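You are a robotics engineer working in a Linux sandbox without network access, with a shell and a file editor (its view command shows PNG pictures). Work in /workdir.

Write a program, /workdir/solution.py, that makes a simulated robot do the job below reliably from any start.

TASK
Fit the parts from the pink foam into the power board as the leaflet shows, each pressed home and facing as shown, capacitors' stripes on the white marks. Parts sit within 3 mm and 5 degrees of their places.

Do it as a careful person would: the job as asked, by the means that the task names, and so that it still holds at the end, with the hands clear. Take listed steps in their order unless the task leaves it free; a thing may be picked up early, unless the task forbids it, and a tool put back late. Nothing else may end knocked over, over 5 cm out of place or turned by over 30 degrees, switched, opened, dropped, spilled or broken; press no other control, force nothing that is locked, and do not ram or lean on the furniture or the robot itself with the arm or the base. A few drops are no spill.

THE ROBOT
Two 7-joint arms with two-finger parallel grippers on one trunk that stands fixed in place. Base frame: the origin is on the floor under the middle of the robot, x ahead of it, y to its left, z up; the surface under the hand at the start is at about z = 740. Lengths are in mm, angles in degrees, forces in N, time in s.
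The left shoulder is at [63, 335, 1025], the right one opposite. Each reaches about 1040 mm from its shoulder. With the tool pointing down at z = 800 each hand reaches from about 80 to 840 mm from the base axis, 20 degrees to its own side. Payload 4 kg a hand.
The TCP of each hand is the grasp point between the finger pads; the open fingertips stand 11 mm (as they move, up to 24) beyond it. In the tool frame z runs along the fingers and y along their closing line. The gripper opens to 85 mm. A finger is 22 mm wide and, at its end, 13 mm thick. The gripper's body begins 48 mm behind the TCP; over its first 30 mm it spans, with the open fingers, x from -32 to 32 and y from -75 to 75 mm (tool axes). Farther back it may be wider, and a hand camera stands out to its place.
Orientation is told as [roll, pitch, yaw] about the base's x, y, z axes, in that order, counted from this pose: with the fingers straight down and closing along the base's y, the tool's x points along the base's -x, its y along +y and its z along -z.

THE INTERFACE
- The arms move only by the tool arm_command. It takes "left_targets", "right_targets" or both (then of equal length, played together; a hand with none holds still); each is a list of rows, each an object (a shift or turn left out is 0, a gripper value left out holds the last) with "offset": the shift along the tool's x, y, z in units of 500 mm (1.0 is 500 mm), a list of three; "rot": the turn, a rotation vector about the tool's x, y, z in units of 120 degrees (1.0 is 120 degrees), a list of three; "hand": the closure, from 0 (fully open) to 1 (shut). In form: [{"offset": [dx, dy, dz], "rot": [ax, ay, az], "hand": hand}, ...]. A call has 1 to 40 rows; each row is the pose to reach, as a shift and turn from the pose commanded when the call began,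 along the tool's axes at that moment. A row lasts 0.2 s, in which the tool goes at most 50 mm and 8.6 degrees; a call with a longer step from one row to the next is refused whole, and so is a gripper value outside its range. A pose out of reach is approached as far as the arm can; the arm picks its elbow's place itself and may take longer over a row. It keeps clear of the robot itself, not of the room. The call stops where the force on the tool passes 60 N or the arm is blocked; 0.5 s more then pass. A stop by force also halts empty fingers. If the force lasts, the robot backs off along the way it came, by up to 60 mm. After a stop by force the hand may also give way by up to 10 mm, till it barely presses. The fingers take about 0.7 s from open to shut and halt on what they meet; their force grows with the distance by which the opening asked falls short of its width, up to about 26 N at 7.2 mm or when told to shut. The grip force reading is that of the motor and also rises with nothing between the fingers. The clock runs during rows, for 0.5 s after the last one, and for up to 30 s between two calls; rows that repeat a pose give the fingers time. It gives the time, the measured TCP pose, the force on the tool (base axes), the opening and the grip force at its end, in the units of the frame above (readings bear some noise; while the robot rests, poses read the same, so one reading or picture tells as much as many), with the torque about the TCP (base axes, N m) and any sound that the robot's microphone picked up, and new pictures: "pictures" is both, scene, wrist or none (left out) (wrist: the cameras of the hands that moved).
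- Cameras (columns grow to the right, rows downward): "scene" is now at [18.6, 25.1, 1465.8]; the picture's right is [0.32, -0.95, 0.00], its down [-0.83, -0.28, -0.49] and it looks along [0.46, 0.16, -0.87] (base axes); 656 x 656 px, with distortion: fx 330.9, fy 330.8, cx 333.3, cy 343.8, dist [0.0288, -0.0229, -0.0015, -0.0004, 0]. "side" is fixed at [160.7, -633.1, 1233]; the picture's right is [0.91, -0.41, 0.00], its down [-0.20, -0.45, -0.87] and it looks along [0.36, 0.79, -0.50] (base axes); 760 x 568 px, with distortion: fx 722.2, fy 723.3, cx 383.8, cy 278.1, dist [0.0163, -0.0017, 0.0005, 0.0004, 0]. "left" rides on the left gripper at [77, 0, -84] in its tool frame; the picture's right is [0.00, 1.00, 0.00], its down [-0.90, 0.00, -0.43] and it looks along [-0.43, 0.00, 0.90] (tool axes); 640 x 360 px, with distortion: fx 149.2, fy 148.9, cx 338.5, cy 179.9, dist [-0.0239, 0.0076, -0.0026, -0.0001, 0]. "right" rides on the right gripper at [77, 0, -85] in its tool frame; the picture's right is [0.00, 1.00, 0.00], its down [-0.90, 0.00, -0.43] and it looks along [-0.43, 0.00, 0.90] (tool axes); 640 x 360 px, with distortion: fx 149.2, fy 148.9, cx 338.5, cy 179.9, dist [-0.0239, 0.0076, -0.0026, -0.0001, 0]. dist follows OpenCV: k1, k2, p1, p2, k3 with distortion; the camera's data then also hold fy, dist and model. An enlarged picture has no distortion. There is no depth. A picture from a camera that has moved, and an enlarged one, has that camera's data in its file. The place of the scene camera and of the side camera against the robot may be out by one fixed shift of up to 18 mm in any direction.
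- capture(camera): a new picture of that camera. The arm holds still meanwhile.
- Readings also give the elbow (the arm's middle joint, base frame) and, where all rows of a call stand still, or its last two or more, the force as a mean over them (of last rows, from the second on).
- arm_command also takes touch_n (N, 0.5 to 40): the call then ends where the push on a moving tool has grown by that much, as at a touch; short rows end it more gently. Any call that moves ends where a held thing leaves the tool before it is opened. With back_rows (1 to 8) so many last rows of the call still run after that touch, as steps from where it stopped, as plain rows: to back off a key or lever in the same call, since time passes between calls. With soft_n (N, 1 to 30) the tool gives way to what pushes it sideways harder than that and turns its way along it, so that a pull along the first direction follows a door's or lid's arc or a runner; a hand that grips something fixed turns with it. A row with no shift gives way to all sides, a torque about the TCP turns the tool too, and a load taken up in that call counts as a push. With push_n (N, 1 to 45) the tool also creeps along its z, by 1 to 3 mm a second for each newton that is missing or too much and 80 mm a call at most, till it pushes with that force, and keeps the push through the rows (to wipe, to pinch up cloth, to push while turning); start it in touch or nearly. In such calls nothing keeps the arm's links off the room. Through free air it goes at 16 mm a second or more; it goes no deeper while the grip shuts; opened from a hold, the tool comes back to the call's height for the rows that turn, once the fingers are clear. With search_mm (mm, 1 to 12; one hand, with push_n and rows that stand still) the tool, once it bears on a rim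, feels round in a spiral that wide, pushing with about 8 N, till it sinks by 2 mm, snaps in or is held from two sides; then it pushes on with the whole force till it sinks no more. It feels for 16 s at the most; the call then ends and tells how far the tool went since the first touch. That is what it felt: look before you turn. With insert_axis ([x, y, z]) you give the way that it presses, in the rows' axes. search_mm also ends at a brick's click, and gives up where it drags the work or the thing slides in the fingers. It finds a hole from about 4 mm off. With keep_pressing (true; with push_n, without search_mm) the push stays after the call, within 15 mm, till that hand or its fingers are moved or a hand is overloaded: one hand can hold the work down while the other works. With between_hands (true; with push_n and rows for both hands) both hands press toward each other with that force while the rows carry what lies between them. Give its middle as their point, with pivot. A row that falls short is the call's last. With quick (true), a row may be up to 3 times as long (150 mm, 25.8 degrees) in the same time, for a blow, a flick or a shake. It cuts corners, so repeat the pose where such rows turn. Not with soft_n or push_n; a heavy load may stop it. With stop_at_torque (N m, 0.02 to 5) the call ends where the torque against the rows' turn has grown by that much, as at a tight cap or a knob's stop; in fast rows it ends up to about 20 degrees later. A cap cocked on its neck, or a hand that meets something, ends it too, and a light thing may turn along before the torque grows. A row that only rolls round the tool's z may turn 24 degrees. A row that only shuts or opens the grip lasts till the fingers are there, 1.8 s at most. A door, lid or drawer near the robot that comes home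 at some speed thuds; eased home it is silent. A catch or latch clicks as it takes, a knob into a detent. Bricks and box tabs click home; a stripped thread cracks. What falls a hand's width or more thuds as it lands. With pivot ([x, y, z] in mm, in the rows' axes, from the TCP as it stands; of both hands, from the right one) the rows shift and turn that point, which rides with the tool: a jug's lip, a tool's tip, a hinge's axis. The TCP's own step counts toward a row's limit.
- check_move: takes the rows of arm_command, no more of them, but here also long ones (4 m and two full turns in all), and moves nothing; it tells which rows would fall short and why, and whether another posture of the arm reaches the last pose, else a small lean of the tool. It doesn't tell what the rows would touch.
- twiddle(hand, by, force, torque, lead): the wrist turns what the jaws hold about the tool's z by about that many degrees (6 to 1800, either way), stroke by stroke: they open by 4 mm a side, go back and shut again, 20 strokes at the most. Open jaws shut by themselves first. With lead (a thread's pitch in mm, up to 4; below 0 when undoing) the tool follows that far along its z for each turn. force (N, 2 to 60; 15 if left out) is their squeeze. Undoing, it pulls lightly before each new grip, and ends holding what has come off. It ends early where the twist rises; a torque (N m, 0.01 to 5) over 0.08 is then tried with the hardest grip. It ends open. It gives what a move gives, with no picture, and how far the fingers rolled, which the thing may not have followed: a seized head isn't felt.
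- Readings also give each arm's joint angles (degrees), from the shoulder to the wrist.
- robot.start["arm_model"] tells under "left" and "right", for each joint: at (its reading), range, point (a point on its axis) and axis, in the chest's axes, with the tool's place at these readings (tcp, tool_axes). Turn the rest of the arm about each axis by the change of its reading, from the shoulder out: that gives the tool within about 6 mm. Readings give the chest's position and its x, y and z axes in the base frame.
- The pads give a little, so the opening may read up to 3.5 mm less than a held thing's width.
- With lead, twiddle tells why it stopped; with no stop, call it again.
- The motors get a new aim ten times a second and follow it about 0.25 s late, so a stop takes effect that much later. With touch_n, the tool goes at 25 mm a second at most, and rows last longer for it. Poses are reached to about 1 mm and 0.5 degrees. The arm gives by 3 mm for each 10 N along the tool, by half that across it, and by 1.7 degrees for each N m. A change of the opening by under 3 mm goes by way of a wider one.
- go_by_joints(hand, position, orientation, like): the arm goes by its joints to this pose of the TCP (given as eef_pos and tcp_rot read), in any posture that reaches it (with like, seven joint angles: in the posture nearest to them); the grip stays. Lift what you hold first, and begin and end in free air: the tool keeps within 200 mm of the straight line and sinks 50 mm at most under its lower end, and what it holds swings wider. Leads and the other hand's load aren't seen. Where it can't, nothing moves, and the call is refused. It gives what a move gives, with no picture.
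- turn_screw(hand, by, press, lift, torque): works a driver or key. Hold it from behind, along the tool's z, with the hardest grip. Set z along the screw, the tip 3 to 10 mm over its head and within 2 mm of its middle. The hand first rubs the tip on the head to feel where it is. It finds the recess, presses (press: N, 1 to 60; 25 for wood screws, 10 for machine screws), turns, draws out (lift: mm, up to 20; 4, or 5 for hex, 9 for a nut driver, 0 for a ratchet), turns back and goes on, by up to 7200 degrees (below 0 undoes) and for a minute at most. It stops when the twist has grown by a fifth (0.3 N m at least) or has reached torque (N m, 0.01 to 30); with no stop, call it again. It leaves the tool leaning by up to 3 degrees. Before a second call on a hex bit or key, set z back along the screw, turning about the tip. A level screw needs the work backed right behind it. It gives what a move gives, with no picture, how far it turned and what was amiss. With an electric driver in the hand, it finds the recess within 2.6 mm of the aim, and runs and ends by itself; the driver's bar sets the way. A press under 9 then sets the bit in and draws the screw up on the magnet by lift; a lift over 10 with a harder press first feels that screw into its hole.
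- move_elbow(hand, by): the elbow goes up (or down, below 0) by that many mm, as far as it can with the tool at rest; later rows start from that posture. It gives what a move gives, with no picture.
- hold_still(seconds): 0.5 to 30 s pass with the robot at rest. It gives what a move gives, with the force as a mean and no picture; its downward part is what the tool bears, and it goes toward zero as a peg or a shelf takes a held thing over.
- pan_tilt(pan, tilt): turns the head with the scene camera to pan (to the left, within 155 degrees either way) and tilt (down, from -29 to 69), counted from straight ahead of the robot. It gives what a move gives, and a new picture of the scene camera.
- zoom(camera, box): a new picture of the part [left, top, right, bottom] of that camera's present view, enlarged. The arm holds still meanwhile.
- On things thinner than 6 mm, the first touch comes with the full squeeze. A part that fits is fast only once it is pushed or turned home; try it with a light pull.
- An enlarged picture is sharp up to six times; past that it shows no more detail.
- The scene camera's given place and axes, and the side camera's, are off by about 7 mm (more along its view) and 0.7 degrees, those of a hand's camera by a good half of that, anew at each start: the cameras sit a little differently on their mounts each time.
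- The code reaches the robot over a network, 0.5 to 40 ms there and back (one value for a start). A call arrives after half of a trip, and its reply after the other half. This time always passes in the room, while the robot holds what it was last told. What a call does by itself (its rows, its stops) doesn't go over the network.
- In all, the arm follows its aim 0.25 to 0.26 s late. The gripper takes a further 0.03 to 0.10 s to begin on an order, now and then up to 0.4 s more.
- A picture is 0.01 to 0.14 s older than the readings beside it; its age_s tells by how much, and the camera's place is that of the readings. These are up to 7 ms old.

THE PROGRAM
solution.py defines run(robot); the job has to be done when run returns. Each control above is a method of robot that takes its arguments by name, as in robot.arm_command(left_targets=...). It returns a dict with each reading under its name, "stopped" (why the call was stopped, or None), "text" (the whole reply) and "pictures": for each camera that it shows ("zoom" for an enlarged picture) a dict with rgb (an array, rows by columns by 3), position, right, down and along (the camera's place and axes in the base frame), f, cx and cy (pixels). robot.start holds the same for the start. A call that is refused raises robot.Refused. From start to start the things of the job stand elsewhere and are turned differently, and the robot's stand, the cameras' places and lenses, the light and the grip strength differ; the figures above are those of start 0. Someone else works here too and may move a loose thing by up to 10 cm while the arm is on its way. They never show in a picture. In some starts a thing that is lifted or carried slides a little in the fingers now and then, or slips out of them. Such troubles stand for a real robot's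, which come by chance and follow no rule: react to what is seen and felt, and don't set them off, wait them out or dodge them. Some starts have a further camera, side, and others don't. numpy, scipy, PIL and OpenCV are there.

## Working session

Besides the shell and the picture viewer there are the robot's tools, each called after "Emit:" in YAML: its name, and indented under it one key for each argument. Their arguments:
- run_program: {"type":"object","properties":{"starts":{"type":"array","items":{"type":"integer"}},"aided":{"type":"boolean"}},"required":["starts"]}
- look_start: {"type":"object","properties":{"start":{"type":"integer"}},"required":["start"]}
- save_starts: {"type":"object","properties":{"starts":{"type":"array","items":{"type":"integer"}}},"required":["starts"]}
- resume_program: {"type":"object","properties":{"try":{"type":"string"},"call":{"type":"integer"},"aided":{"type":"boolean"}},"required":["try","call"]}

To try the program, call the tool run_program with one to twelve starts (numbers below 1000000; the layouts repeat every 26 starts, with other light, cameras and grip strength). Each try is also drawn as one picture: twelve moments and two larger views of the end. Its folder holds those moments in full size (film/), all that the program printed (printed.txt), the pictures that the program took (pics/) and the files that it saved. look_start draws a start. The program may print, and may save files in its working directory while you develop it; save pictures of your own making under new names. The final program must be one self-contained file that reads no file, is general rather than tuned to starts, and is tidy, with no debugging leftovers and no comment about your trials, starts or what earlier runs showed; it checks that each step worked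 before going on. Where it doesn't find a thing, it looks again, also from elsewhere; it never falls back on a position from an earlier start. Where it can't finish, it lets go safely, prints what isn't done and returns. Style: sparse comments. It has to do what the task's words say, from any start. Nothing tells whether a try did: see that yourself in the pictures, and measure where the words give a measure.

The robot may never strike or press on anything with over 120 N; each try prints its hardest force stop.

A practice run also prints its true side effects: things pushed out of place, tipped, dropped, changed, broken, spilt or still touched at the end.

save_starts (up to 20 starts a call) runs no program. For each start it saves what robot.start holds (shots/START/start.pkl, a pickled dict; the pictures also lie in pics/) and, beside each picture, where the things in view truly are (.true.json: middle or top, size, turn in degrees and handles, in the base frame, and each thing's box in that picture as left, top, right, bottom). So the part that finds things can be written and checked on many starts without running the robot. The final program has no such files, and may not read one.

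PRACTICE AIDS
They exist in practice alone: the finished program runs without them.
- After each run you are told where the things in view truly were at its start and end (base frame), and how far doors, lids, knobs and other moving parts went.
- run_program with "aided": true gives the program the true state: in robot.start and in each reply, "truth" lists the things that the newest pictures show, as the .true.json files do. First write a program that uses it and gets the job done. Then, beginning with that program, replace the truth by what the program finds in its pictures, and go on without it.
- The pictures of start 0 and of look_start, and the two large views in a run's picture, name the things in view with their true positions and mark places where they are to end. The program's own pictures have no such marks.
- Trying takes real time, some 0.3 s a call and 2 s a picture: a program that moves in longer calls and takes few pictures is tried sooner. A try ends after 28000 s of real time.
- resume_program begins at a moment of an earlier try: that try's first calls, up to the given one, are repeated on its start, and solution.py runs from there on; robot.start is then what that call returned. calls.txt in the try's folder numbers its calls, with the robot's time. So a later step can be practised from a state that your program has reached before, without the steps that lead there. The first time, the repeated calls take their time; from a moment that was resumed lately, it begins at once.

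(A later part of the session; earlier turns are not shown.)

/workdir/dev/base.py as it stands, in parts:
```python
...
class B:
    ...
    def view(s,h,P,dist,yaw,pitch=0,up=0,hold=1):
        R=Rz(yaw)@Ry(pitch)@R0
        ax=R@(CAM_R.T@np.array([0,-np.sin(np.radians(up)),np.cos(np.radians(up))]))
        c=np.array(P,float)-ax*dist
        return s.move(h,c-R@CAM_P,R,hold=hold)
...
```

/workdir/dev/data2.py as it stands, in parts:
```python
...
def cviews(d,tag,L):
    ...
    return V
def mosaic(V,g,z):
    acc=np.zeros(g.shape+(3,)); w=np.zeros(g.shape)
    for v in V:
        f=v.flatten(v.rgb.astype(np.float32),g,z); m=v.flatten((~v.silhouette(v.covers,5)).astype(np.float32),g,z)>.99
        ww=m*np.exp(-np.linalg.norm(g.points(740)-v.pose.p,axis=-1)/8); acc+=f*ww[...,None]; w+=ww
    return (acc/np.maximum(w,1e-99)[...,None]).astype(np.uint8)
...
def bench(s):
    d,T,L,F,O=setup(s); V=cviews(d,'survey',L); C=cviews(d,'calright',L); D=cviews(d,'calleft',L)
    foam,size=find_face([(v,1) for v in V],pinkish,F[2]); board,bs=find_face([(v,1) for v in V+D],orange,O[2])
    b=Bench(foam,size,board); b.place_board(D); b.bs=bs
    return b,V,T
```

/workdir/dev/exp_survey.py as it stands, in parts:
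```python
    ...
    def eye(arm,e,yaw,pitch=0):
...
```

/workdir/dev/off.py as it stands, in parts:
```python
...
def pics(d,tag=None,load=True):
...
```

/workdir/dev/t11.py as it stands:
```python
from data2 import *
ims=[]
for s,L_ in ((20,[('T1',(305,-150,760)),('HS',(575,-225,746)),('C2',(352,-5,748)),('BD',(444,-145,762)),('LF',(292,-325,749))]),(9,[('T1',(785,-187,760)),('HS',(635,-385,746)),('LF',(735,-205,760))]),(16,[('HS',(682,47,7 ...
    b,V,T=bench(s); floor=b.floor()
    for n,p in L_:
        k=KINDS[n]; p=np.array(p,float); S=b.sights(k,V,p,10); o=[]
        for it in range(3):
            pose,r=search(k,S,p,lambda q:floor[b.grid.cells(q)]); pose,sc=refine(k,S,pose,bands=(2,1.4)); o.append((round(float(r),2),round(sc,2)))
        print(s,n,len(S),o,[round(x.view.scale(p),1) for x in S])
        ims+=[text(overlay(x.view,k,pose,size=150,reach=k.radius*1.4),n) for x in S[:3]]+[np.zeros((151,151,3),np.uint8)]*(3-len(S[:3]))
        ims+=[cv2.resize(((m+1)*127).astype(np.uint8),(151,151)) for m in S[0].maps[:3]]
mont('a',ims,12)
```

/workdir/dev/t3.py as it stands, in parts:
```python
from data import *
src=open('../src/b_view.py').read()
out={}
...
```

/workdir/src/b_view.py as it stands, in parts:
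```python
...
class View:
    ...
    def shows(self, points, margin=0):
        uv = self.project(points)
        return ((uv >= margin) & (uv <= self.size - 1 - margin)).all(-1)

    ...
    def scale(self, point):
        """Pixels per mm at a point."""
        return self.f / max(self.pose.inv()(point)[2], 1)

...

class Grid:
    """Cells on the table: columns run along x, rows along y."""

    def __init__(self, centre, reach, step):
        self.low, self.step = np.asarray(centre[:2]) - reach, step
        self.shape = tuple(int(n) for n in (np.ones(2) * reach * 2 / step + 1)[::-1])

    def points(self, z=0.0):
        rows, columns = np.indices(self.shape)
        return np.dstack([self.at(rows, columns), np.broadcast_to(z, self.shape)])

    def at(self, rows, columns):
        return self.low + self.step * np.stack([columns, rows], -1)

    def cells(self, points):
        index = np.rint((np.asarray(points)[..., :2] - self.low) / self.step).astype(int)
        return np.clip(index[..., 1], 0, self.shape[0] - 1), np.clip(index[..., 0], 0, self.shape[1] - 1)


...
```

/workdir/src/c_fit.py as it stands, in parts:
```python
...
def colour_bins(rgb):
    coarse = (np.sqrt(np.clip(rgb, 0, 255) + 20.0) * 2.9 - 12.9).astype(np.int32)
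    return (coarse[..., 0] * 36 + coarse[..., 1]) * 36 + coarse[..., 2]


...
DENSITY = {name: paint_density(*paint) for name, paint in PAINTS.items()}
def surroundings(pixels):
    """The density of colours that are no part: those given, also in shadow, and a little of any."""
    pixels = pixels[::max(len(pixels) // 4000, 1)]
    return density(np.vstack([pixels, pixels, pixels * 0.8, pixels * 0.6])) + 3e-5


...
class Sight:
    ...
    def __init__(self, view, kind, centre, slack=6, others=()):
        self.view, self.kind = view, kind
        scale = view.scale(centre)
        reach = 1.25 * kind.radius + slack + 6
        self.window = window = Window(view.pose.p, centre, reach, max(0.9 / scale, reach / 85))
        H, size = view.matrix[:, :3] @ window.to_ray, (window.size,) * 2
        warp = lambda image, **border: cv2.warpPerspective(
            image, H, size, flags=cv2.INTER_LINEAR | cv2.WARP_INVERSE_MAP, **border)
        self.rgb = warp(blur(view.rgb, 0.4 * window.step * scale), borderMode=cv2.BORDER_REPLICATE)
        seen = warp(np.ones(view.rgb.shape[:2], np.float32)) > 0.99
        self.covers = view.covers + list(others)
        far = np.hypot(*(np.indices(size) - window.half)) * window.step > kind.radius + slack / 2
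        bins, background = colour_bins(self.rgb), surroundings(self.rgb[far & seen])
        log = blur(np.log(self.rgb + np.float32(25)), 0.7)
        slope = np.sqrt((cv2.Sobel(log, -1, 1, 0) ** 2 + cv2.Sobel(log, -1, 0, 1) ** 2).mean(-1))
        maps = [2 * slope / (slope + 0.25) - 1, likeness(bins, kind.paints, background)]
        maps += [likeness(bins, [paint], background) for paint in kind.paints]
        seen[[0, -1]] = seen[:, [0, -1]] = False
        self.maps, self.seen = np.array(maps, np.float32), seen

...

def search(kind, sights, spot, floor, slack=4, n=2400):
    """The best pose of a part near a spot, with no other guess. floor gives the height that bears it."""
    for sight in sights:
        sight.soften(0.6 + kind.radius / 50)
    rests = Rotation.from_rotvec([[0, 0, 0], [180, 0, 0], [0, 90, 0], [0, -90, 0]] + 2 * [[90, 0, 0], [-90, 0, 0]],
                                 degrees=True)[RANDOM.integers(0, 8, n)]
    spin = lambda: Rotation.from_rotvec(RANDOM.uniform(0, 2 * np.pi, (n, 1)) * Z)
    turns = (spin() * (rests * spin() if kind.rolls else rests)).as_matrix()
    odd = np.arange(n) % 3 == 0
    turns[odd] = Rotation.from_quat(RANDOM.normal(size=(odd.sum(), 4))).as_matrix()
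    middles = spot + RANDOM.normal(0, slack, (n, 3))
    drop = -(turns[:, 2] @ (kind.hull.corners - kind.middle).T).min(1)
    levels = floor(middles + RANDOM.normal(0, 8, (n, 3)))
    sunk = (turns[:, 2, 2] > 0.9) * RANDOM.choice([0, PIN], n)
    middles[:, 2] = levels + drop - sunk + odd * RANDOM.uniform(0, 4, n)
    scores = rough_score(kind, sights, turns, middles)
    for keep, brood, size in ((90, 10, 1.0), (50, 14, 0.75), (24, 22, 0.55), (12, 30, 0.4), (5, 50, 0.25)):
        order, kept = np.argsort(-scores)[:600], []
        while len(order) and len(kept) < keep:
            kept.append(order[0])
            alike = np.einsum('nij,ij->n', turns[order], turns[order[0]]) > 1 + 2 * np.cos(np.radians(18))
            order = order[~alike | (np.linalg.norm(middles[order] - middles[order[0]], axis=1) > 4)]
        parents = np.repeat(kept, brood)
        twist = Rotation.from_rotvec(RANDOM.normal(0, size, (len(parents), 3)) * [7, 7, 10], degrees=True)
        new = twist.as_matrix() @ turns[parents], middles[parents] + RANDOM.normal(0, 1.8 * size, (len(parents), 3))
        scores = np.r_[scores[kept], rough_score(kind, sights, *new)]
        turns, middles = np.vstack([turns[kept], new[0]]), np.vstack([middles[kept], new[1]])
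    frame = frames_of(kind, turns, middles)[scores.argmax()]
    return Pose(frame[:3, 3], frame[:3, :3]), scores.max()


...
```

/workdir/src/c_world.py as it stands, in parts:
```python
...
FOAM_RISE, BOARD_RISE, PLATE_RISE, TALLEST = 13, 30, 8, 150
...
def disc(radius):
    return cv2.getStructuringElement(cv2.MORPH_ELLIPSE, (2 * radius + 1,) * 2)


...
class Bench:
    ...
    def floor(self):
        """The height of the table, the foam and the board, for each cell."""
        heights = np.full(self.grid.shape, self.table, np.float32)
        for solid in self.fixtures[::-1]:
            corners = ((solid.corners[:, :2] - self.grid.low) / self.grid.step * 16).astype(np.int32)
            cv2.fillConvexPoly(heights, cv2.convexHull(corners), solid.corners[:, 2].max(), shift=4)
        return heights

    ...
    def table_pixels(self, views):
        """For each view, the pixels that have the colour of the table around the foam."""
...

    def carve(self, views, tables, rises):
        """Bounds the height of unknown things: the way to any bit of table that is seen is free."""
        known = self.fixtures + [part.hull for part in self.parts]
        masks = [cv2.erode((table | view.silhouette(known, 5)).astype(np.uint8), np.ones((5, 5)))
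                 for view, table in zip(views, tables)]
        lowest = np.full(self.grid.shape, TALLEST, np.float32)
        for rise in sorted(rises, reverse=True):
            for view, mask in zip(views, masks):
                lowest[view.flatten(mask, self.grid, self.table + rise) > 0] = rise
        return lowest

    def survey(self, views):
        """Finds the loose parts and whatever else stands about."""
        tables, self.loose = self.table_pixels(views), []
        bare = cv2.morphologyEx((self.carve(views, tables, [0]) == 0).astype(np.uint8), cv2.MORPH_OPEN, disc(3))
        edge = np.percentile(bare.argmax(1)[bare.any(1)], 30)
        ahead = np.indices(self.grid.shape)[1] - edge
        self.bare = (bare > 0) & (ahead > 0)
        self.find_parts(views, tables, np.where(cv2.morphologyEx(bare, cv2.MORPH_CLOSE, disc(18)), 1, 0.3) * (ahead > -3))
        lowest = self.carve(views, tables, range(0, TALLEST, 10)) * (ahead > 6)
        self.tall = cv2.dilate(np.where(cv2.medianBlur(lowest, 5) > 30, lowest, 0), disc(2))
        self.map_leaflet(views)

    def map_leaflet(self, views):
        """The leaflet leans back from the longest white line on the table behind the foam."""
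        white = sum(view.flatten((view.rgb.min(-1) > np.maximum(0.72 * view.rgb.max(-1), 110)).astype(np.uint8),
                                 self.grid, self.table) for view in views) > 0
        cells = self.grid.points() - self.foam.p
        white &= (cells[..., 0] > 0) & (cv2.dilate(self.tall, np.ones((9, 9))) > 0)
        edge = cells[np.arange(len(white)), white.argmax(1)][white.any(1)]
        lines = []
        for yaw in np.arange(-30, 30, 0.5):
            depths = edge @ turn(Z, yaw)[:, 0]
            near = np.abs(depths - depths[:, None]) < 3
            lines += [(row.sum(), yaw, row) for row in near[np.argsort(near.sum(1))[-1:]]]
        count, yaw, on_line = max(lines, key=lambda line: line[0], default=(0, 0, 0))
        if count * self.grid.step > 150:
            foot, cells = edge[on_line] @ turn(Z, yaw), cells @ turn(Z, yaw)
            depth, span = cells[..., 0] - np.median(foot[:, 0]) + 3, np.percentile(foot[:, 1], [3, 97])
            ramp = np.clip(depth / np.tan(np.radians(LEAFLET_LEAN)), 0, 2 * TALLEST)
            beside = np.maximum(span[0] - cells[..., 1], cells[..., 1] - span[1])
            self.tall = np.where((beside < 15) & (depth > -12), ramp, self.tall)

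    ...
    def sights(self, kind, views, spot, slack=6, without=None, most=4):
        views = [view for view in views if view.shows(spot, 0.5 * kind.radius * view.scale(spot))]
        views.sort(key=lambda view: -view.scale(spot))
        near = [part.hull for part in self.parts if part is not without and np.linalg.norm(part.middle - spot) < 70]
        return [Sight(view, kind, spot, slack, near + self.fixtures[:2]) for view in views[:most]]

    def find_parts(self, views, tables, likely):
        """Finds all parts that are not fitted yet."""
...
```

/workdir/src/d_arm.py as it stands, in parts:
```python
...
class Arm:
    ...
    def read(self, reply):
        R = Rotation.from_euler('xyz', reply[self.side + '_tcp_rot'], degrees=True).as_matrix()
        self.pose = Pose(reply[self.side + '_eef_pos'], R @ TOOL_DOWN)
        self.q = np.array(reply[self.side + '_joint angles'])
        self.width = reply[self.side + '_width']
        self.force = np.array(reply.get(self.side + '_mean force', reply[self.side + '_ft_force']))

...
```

View /workdir/pics/a.png

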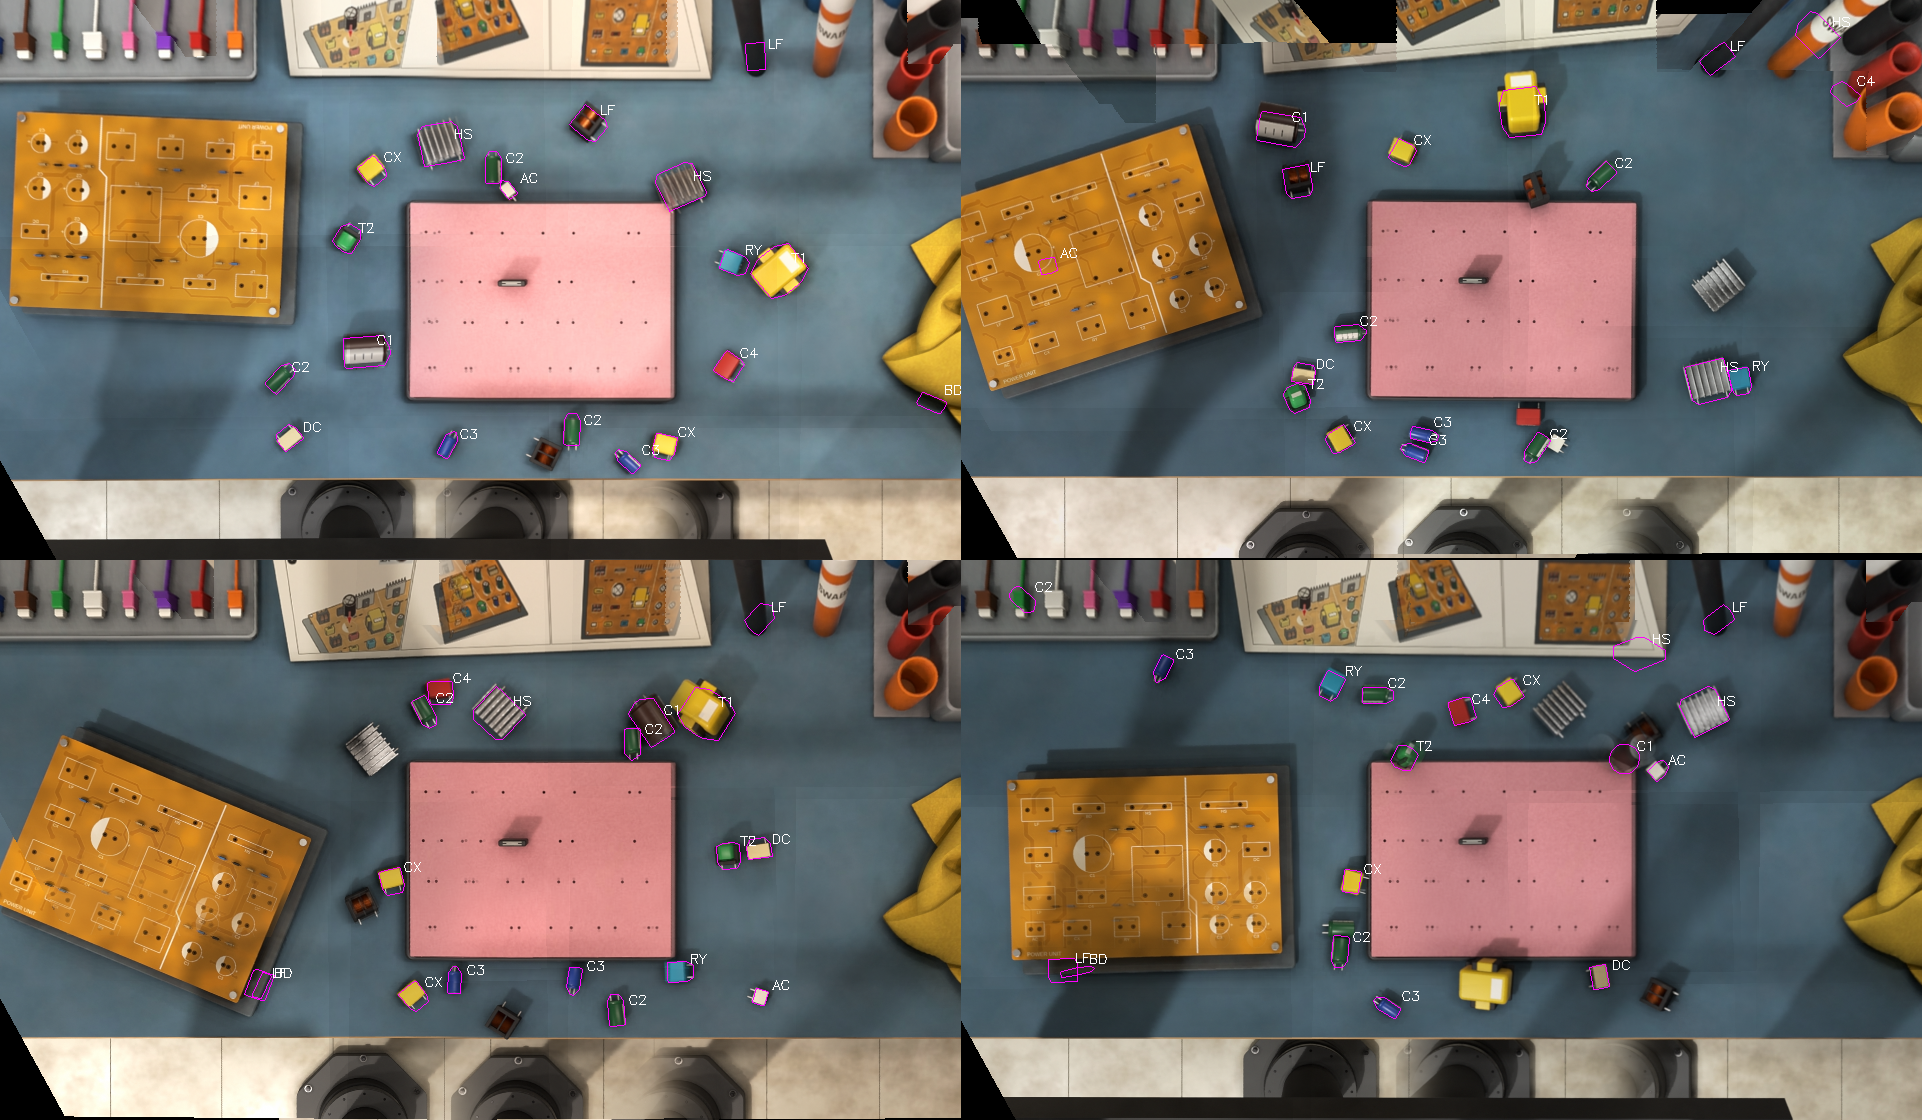

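```bash
cd /workdir; python3 - <<'E'
s=open('src/b_view.py').read()
s=s.replace('''class Grid:''','''def stitch(pictures):
    """One picture from several enlarged ones that a camera took from one place."""
    f = min(picture['f'] for picture in pictures)
    spans = np.array([(np.array([(0, 0), picture['rgb'].shape[1::-1]]) - (picture['cx'], picture['cy'])) * f / picture['f']
                      for picture in pictures])
    low, size = spans[:, 0].min(0), (spans[:, 1].max(0) - spans[:, 0].min(0)).astype(int)
    total = 0
    for picture, span in zip(pictures, spans):
        rows, columns = (np.minimum(np.arange(n), np.arange(n)[::-1]) + 1.0 for n in picture['rgb'].shape[:2])
        weight = np.outer(rows, columns).astype(np.float32)[..., None]
        shift = np.c_[np.eye(2) * f / picture['f'], span[0] - low]
        total = total + cv2.warpAffine(np.dstack([picture['rgb'] * weight, weight]), shift, tuple(size.tolist()))
    rgb = np.rint(total[..., :3] / np.maximum(total[..., 3:], 1e-6)).astype(np.uint8)
    return dict(pictures[0], rgb=rgb, f=f, cx=-low[0], cy=-low[1])


class Grid:''')
open('src/b_view.py','w').write(s)
s=open('src/c_world.py').read()
a=s.index("    def survey(self, views):"); b=s.index("    def map_leaflet")
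s=s[:a]+'''    def survey(self, views):
        """Finds the loose parts and whatever else stands about."""
        tables, self.loose = self.table_pixels(views), []
        lowest = self.carve(views, tables)
        bare = cv2.morphologyEx((lowest == 0).astype(np.uint8), cv2.MORPH_OPEN, disc(3))
        ahead = np.indices(self.grid.shape)[1] - np.percentile(bare.argmax(1)[bare.any(1)], 30)
        self.bare = (bare > 0) & (ahead > 0)
        crowded = (cv2.medianBlur(lowest, 5) > 95) & (ahead > 6) | (self.floor() > self.foam.p[2] + 1)
        crowded = cv2.dilate(crowded.astype(np.uint8), disc(6)) > cv2.morphologyEx(bare, cv2.MORPH_CLOSE, disc(18)) - 0.5
        self.find_parts(views, tables, np.where(crowded, 0.3, 1) * (ahead > -3))
        lowest = self.carve(views, tables) * (ahead > 6)
        self.tall = cv2.dilate(np.where(cv2.medianBlur(lowest, 5) > 30, lowest, 0), disc(2))
        self.map_leaflet(views)

'''+s[b:]
s=s.replace("def carve(self, views, tables, rises):","def carve(self, views, tables):").replace("for rise in sorted(rises, reverse=True):","for rise in range(TALLEST - 10, -1, -10):")
s=s.replace("view.shows(spot, 0.5 * kind.radius * view.scale(spot))","view.shows(spot, 4)")
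open('src/c_world.py','w').write(s)
s=open('dev/data2.py').read()
s=s.replace("def mosaic(","""def sviews(d,L):
    V=cviews(d,'survey',L); P=pics(d,'survey'); out=[]
    for k in range(0,len(V),4):
        v=View(stitch(P[k:k+4]),V[k].lens,V[k].covers); v.cam=V[k].cam; out.append(v)
    return out
def mosaic(""").replace("V=cviews(d,'survey',L); C=","V=sviews(d,L); C=")
open('dev/data2.py','w').write(s)
E
OMP_NUM_THREADS=1 python3 dev/t11.py
```

```text
20 T1 3 [(0.3, 0.23), (0.3, 0.23), (0.31, 0.24)] [np.float64(1.8), np.float64(1.8), np.float64(1.7)]
20 HS 3 [(0.31, 0.25), (0.3, 0.28), (0.31, 0.27)] [np.float64(1.5), np.float64(1.5), np.float64(1.5)]
20 C2 4 [(0.16, 0.04), (0.17, 0.09), (0.17, 0.07)] [np.float64(2.1), np.float64(2.1), np.float64(1.6), np.float64(1.6)]
20 BD 4 [(0.39, 0.39), (0.4, 0.4), (0.4, 0.39)] [np.float64(1.9), np.float64(1.9), np.float64(1.9), np.float64(1.4)]
20 LF 3 [(0.31, 0.3), (0.31, 0.3), (0.32, 0.29)] [np.float64(1.7), np.float64(1.7), np.float64(1.7)]
9 T1 3 [(0.18, 0.08), (0.17, 0.15), (0.18, 0.08)] [np.float64(1.5), np.float64(1.4), np.float64(1.4)]
9 HS 4 [(0.4, 0.41), (0.41, 0.39), (0.4, 0.36)] [np.float64(1.8), np.float64(1.6), np.float64(1.4), np.float64(1.4)]
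9 LF 4 [(0.34, 0.35), (0.33, 0.37), (0.38, 0.37)] [np.float64(1.6), np.float64(1.5), np.float64(1.5), np.float64(1.3)]
16 HS 4 [(0.32, 0.27), (0.32, 0.28), (0.31, 0.26)] [np.float64(1.6), np.float64(1.6), np.float64(1.3), np.float64(1.3)]
16 LF 3 [(0.42, 0.44), (0.42, 0.42), (0.41, 0.44)] [np.float64(1.9), np.float64(1.8), np.float64(1.8)]
```

View /workdir/pics/a.png

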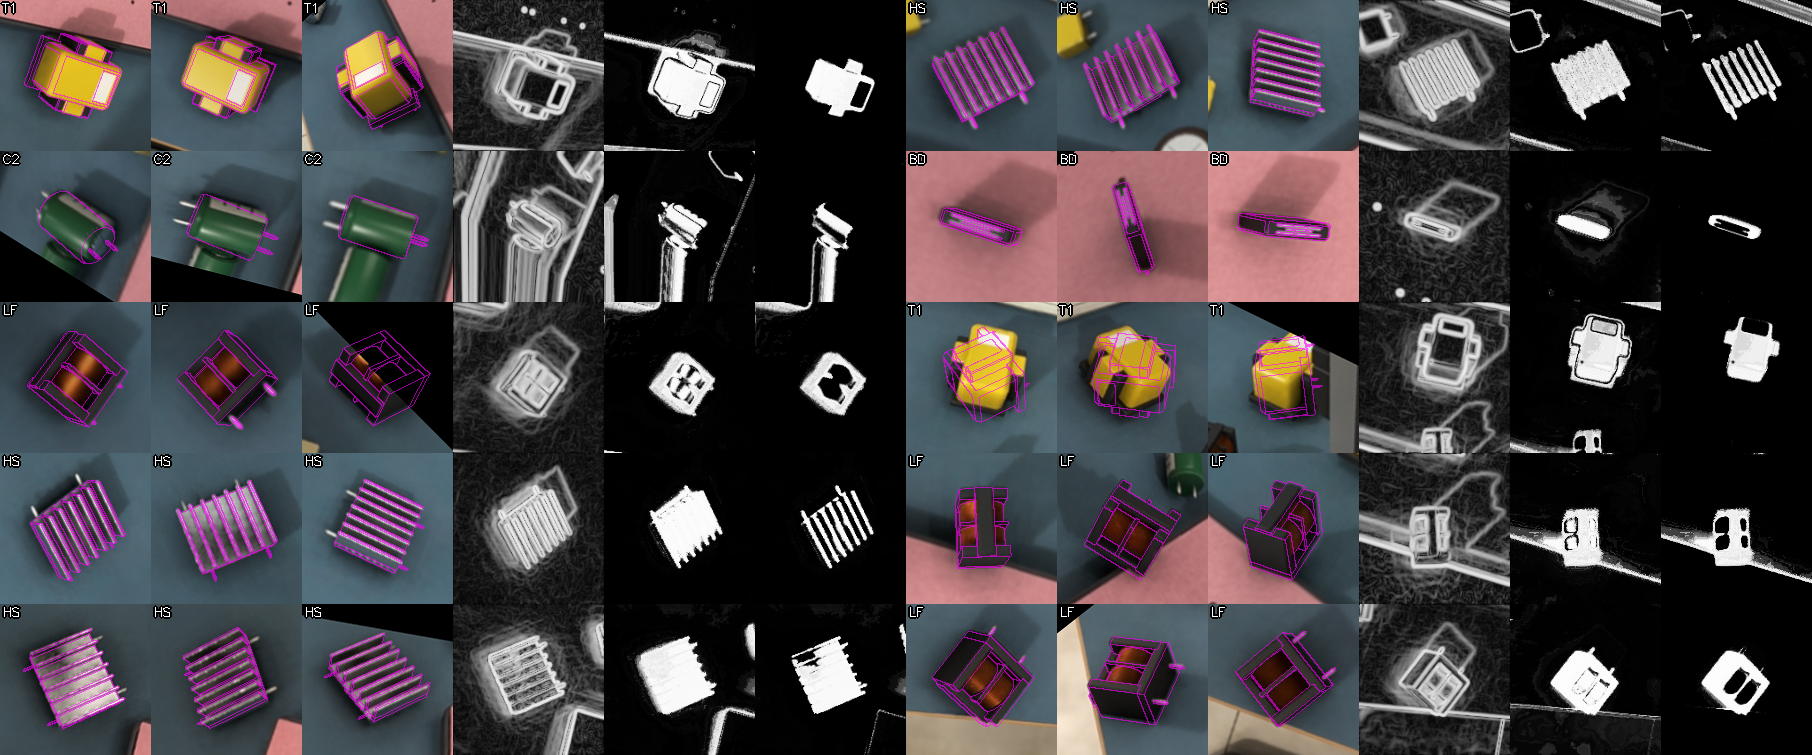

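```bash
cd /workdir; python3 - <<'E'
s=open('src/c_fit.py').read()
s=s.replace("""        bins, background = colour_bins(self.rgb), surroundings(self.rgb[far & seen])
""","""        bins, around = colour_bins(self.rgb), far & seen
        for paint in kind.paints:
            alike = around & (DENSITY[paint][bins] > 2e-4)
            if alike.sum() < 0.25 * around.sum():
                around &= ~alike
        background = surroundings(self.rgb[around])
""")
s=s.replace("def search(kind, sights, spot, floor, slack=4, n=2400):","def search(kind, sights, spot, floor, n=2400):")
s=s.replace("RANDOM.normal(0, slack, (n, 3))","RANDOM.normal(0, 1 + kind.radius / 6, (n, 3))")
s=s.replace("RANDOM.normal(0, 1.8 * size, (len(parents), 3))","RANDOM.normal(0, size * (1 + kind.radius / 20), (len(parents), 3))")
open('src/c_fit.py','w').write(s)
E
export OMP_NUM_THREADS=1; (python3 dev/t10.py 1 20 2 10 13 15 > /tmp/o1 2>&1 &  python3 dev/t10.py 9 16 19 21 22 24 >/tmp/o2 2>&1; wait); cat /tmp/o1 /tmp/o2 | sed 's/foam.*\] t/t/'
```

```text
1 t 3.1 29.1 0.0
   19 DC 0.53/0.56, LF 0.41/0.29, HS 0.39/0.48, C1 0.38/0.39, HS 0.38/0.53, T2 0.37/0.42, LF 0.35/0.44, AC 0.34/0.53 e8, C4 0.32/0.49, BD 0.31/0.36 e426, T1 0.29/0.50, C3 0.28/0.32, C2 0.28/0.28, C3 0.27/0.32, CX 0.25/0.51 e7, C2 0.23/0.27, C2 0.22/0.28, CX 0.19/0.34 e7, RY 0.17/0.34
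   rejected BD 0.30/0.29 HS 0.18/0.36 HS 0.17/0.39 HS 0.16/0.37 DC 0.11/0.28 DC 0.10/0.30
20 t 3.7 25.4 0.0
   19 DC 0.46/0.56 e6, AC 0.41/0.51, BD 0.38/0.35 e7, HS 0.34/0.32, HS 0.34/0.43, T2 0.33/0.50, C1 0.31/0.43, C4 0.31/0.58, RY 0.28/0.60 e6, C3 0.28/0.34, CX 0.27/0.50 e6, C3 0.26/0.44, T1 0.25/0.35, CX 0.24/0.48 e3, C2 0.23/0.38, C2 0.21/0.26, LF 0.19/0.31 e367, LF 0.13/0.35 e218, C2 0.09/0.15 e363
   rejected AC 0.36/0.43 BD 0.30/0.36 BD 0.25/0.34 AC 0.23/0.33 BD 0.22/0.34 DC 0.22/0.20
2 t 3.3 20.4 0.0
   18 AC 0.45/0.58, LF 0.42/0.37, LF 0.42/0.39, BD 0.41/0.38, HS 0.40/0.46, C1 0.39/0.45, T2 0.39/0.40, T1 0.36/0.52, C3 0.36/0.41, RY 0.35/0.43, DC 0.34/0.56 e9, C2 0.31/0.32, C4 0.30/0.57 e9, C2 0.25/0.35, C3 0.24/0.50, CX 0.19/0.36 e6, CX 0.19/0.37 e6, C2 0.10/0.15 e455
   rejected AC 0.33/0.43 BD 0.31/0.39 LF 0.26/0.34 AC 0.24/0.56 BD 0.24/0.39 DC 0.19/0.26
10 t 2.9 19.5 0.0
   19 HS 0.50/0.53, DC 0.47/0.26 e4, T2 0.47/0.43, LF 0.46/0.35, LF 0.45/0.39, AC 0.41/0.58, C1 0.39/0.50, HS 0.36/0.34, C3 0.33/0.36, BD 0.30/0.36 e429, C4 0.30/0.42, CX 0.28/0.58, C2 0.28/0.31, T1 0.27/0.24, C3 0.25/0.35, C2 0.23/0.44, CX 0.20/0.38 e6, RY 0.12/0.21 e4, C2 0.09/0.15 e406
   rejected AC 0.39/0.39 HS 0.32/0.31 DC 0.31/0.22 AC 0.24/0.40 DC 0.21/0.22 AC 0.21/0.55
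13 t 3.1 26.1 0.0
   19 HS 0.46/0.56, AC 0.45/0.58 e7, HS 0.43/0.45, C1 0.42/0.49, DC 0.40/0.45, BD 0.39/0.36, T1 0.38/0.54, RY 0.36/0.48, C2 0.34/0.37, T2 0.34/0.49, C3 0.33/0.17, LF 0.32/0.39, C2 0.32/0.36, LF 0.29/0.41 e5, CX 0.27/0.46, C4 0.25/0.51 e6, C2 0.24/0.37 e6, CX 0.23/0.36, C3 0.21/0.26
   rejected AC 0.40/0.40 LF 0.29/0.27 LF 0.24/0.27 CX 0.16/0.33 DC 0.15/0.25 C3 0.09/0.15
15 t 4.1 28.3 0.0
   19 AC 0.50/0.58, C1 0.50/0.36, RY 0.47/0.48, LF 0.47/0.47, DC 0.44/0.54, T2 0.41/0.47, BD 0.41/0.37, C3 0.38/0.33, T1 0.38/0.50, LF 0.34/0.32 e5, C4 0.31/0.51, HS 0.28/0.36, C3 0.26/0.21, C2 0.25/0.27, CX 0.24/0.43 e5, CX 0.23/0.32, C2 0.23/0.37, C2 0.21/0.32, HS 0.06/0.40
   rejected BD 0.26/0.40 AC 0.26/0.39 BD 0.26/0.34 LF 0.23/0.38 LF 0.17/0.33 LF 0.17/0.33
9 t 3.0 31.4 0.0
   18 DC 0.42/0.58, LF 0.40/0.42, AC 0.39/0.56, HS 0.38/0.46, RY 0.38/0.59, LF 0.38/0.48, HS 0.37/0.40, T2 0.34/0.44, C2 0.32/0.37, T1 0.32/0.55, C4 0.31/0.49, C2 0.31/0.25, CX 0.29/0.48, BD 0.28/0.44 e234, C3 0.26/0.39, C3 0.25/0.30, CX 0.21/0.52 e7, C2 0.21/0.18 e8
   rejected AC 0.36/0.49 AC 0.35/0.49 DC 0.29/0.27 HS 0.24/0.42 LF 0.24/0.45 BD 0.23/0.47
16 t 3.3 22.5 0.0
   19 LF 0.47/0.34, LF 0.46/0.36, AC 0.43/0.57 e7, DC 0.42/0.57 e3, T2 0.39/0.43, BD 0.36/0.36, C3 0.36/0.18, C4 0.35/0.60, C1 0.35/0.46, C3 0.35/0.49, HS 0.34/0.46, CX 0.33/0.50, HS 0.30/0.33, T1 0.29/0.53, CX 0.29/0.42, C2 0.27/0.32, C2 0.26/0.30, RY 0.20/0.33 e5, C2 0.19/0.30 e6
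   rejected AC 0.35/0.40 C3 0.25/0.40 AC 0.23/0.40 LF 0.18/0.34 AC 0.18/0.37 LF 0.17/0.35
19 t 3.7 19.7 0.0
   19 DC 0.47/0.55, AC 0.46/0.57, C4 0.46/0.57 e10, LF 0.42/0.37, T2 0.40/0.50, BD 0.40/0.38, T1 0.40/0.41, HS 0.36/0.43, CX 0.34/0.52, C1 0.34/0.51, C2 0.33/0.18 e5, RY 0.32/0.56 e4, C3 0.32/0.34, C2 0.31/0.37, HS 0.30/0.33, C3 0.29/0.40, CX 0.27/0.59, C2 0.25/0.48, LF 0.14/0.33 e393
   rejected AC 0.36/0.43 BD 0.25/0.31 AC 0.23/0.41 AC 0.22/0.41 LF 0.13/0.31 LF 0.10/0.31
21 t 3.1 21.1 0.0
   19 DC 0.45/0.54 e3, RY 0.43/0.60, LF 0.40/0.40, T1 0.38/0.47, T2 0.36/0.35, HS 0.35/0.48, C3 0.34/0.42, AC 0.34/0.58 e6, LF 0.34/0.41, BD 0.34/0.41 e472, HS 0.33/0.39, C1 0.31/0.41, C3 0.30/0.19 e6, CX 0.27/0.53, C2 0.26/0.43, C4 0.24/0.29, C2 0.23/0.20, CX 0.22/0.46, C2 0.20/0.36
   rejected HS 0.30/0.35 HS 0.30/0.35 DC 0.25/0.21 LF 0.24/0.35 C3 0.24/0.45 AC 0.23/0.43
22 t 3.2 24.1 0.0
   19 T2 0.45/0.49, BD 0.43/0.34, HS 0.41/0.46, AC 0.41/0.37 e343, LF 0.40/0.27, DC 0.40/0.57, C3 0.40/0.41, C3 0.40/0.40, LF 0.39/0.31, HS 0.39/0.41, T1 0.37/0.47, RY 0.33/0.40, C2 0.31/0.32, C1 0.31/0.42, C4 0.28/0.56, C2 0.27/0.32, C2 0.20/0.38 e5, CX 0.17/0.20, CX 0.16/0.22
   rejected AC 0.41/0.59 HS 0.32/0.37 BD 0.29/0.40 LF 0.28/0.41 BD 0.27/0.33 BD 0.26/0.38
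24 t 4.2 25.5 0.0
   19 DC 0.43/0.54, AC 0.43/0.58, C2 0.42/0.42, T1 0.40/0.49, C1 0.40/0.37, BD 0.40/0.38, LF 0.39/0.33, T2 0.38/0.46, HS 0.37/0.39, LF 0.34/0.41, C3 0.32/0.48, RY 0.31/0.55 e6, C3 0.31/0.44, CX 0.23/0.31, HS 0.23/0.32, C2 0.21/0.29, C4 0.21/0.41 e7, C2 0.20/0.43 e7, CX 0.18/0.36
   rejected BD 0.34/0.31 AC 0.31/0.43 AC 0.17/0.39 LF 0.16/0.29 HS 0.14/0.31 C1 0.13/0.25
```

```bash
cd /workdir; python3 -c "
import cv2,numpy as np
ims=[cv2.imread(f'pics/s{n}.png')[:560,:961] for n in (2,10,20,22)]
cv2.imwrite('pics/a.png',np.vstack([np.hstack(ims[:2]),np.hstack(ims[2:])]))"
```

```text
(no output)
```

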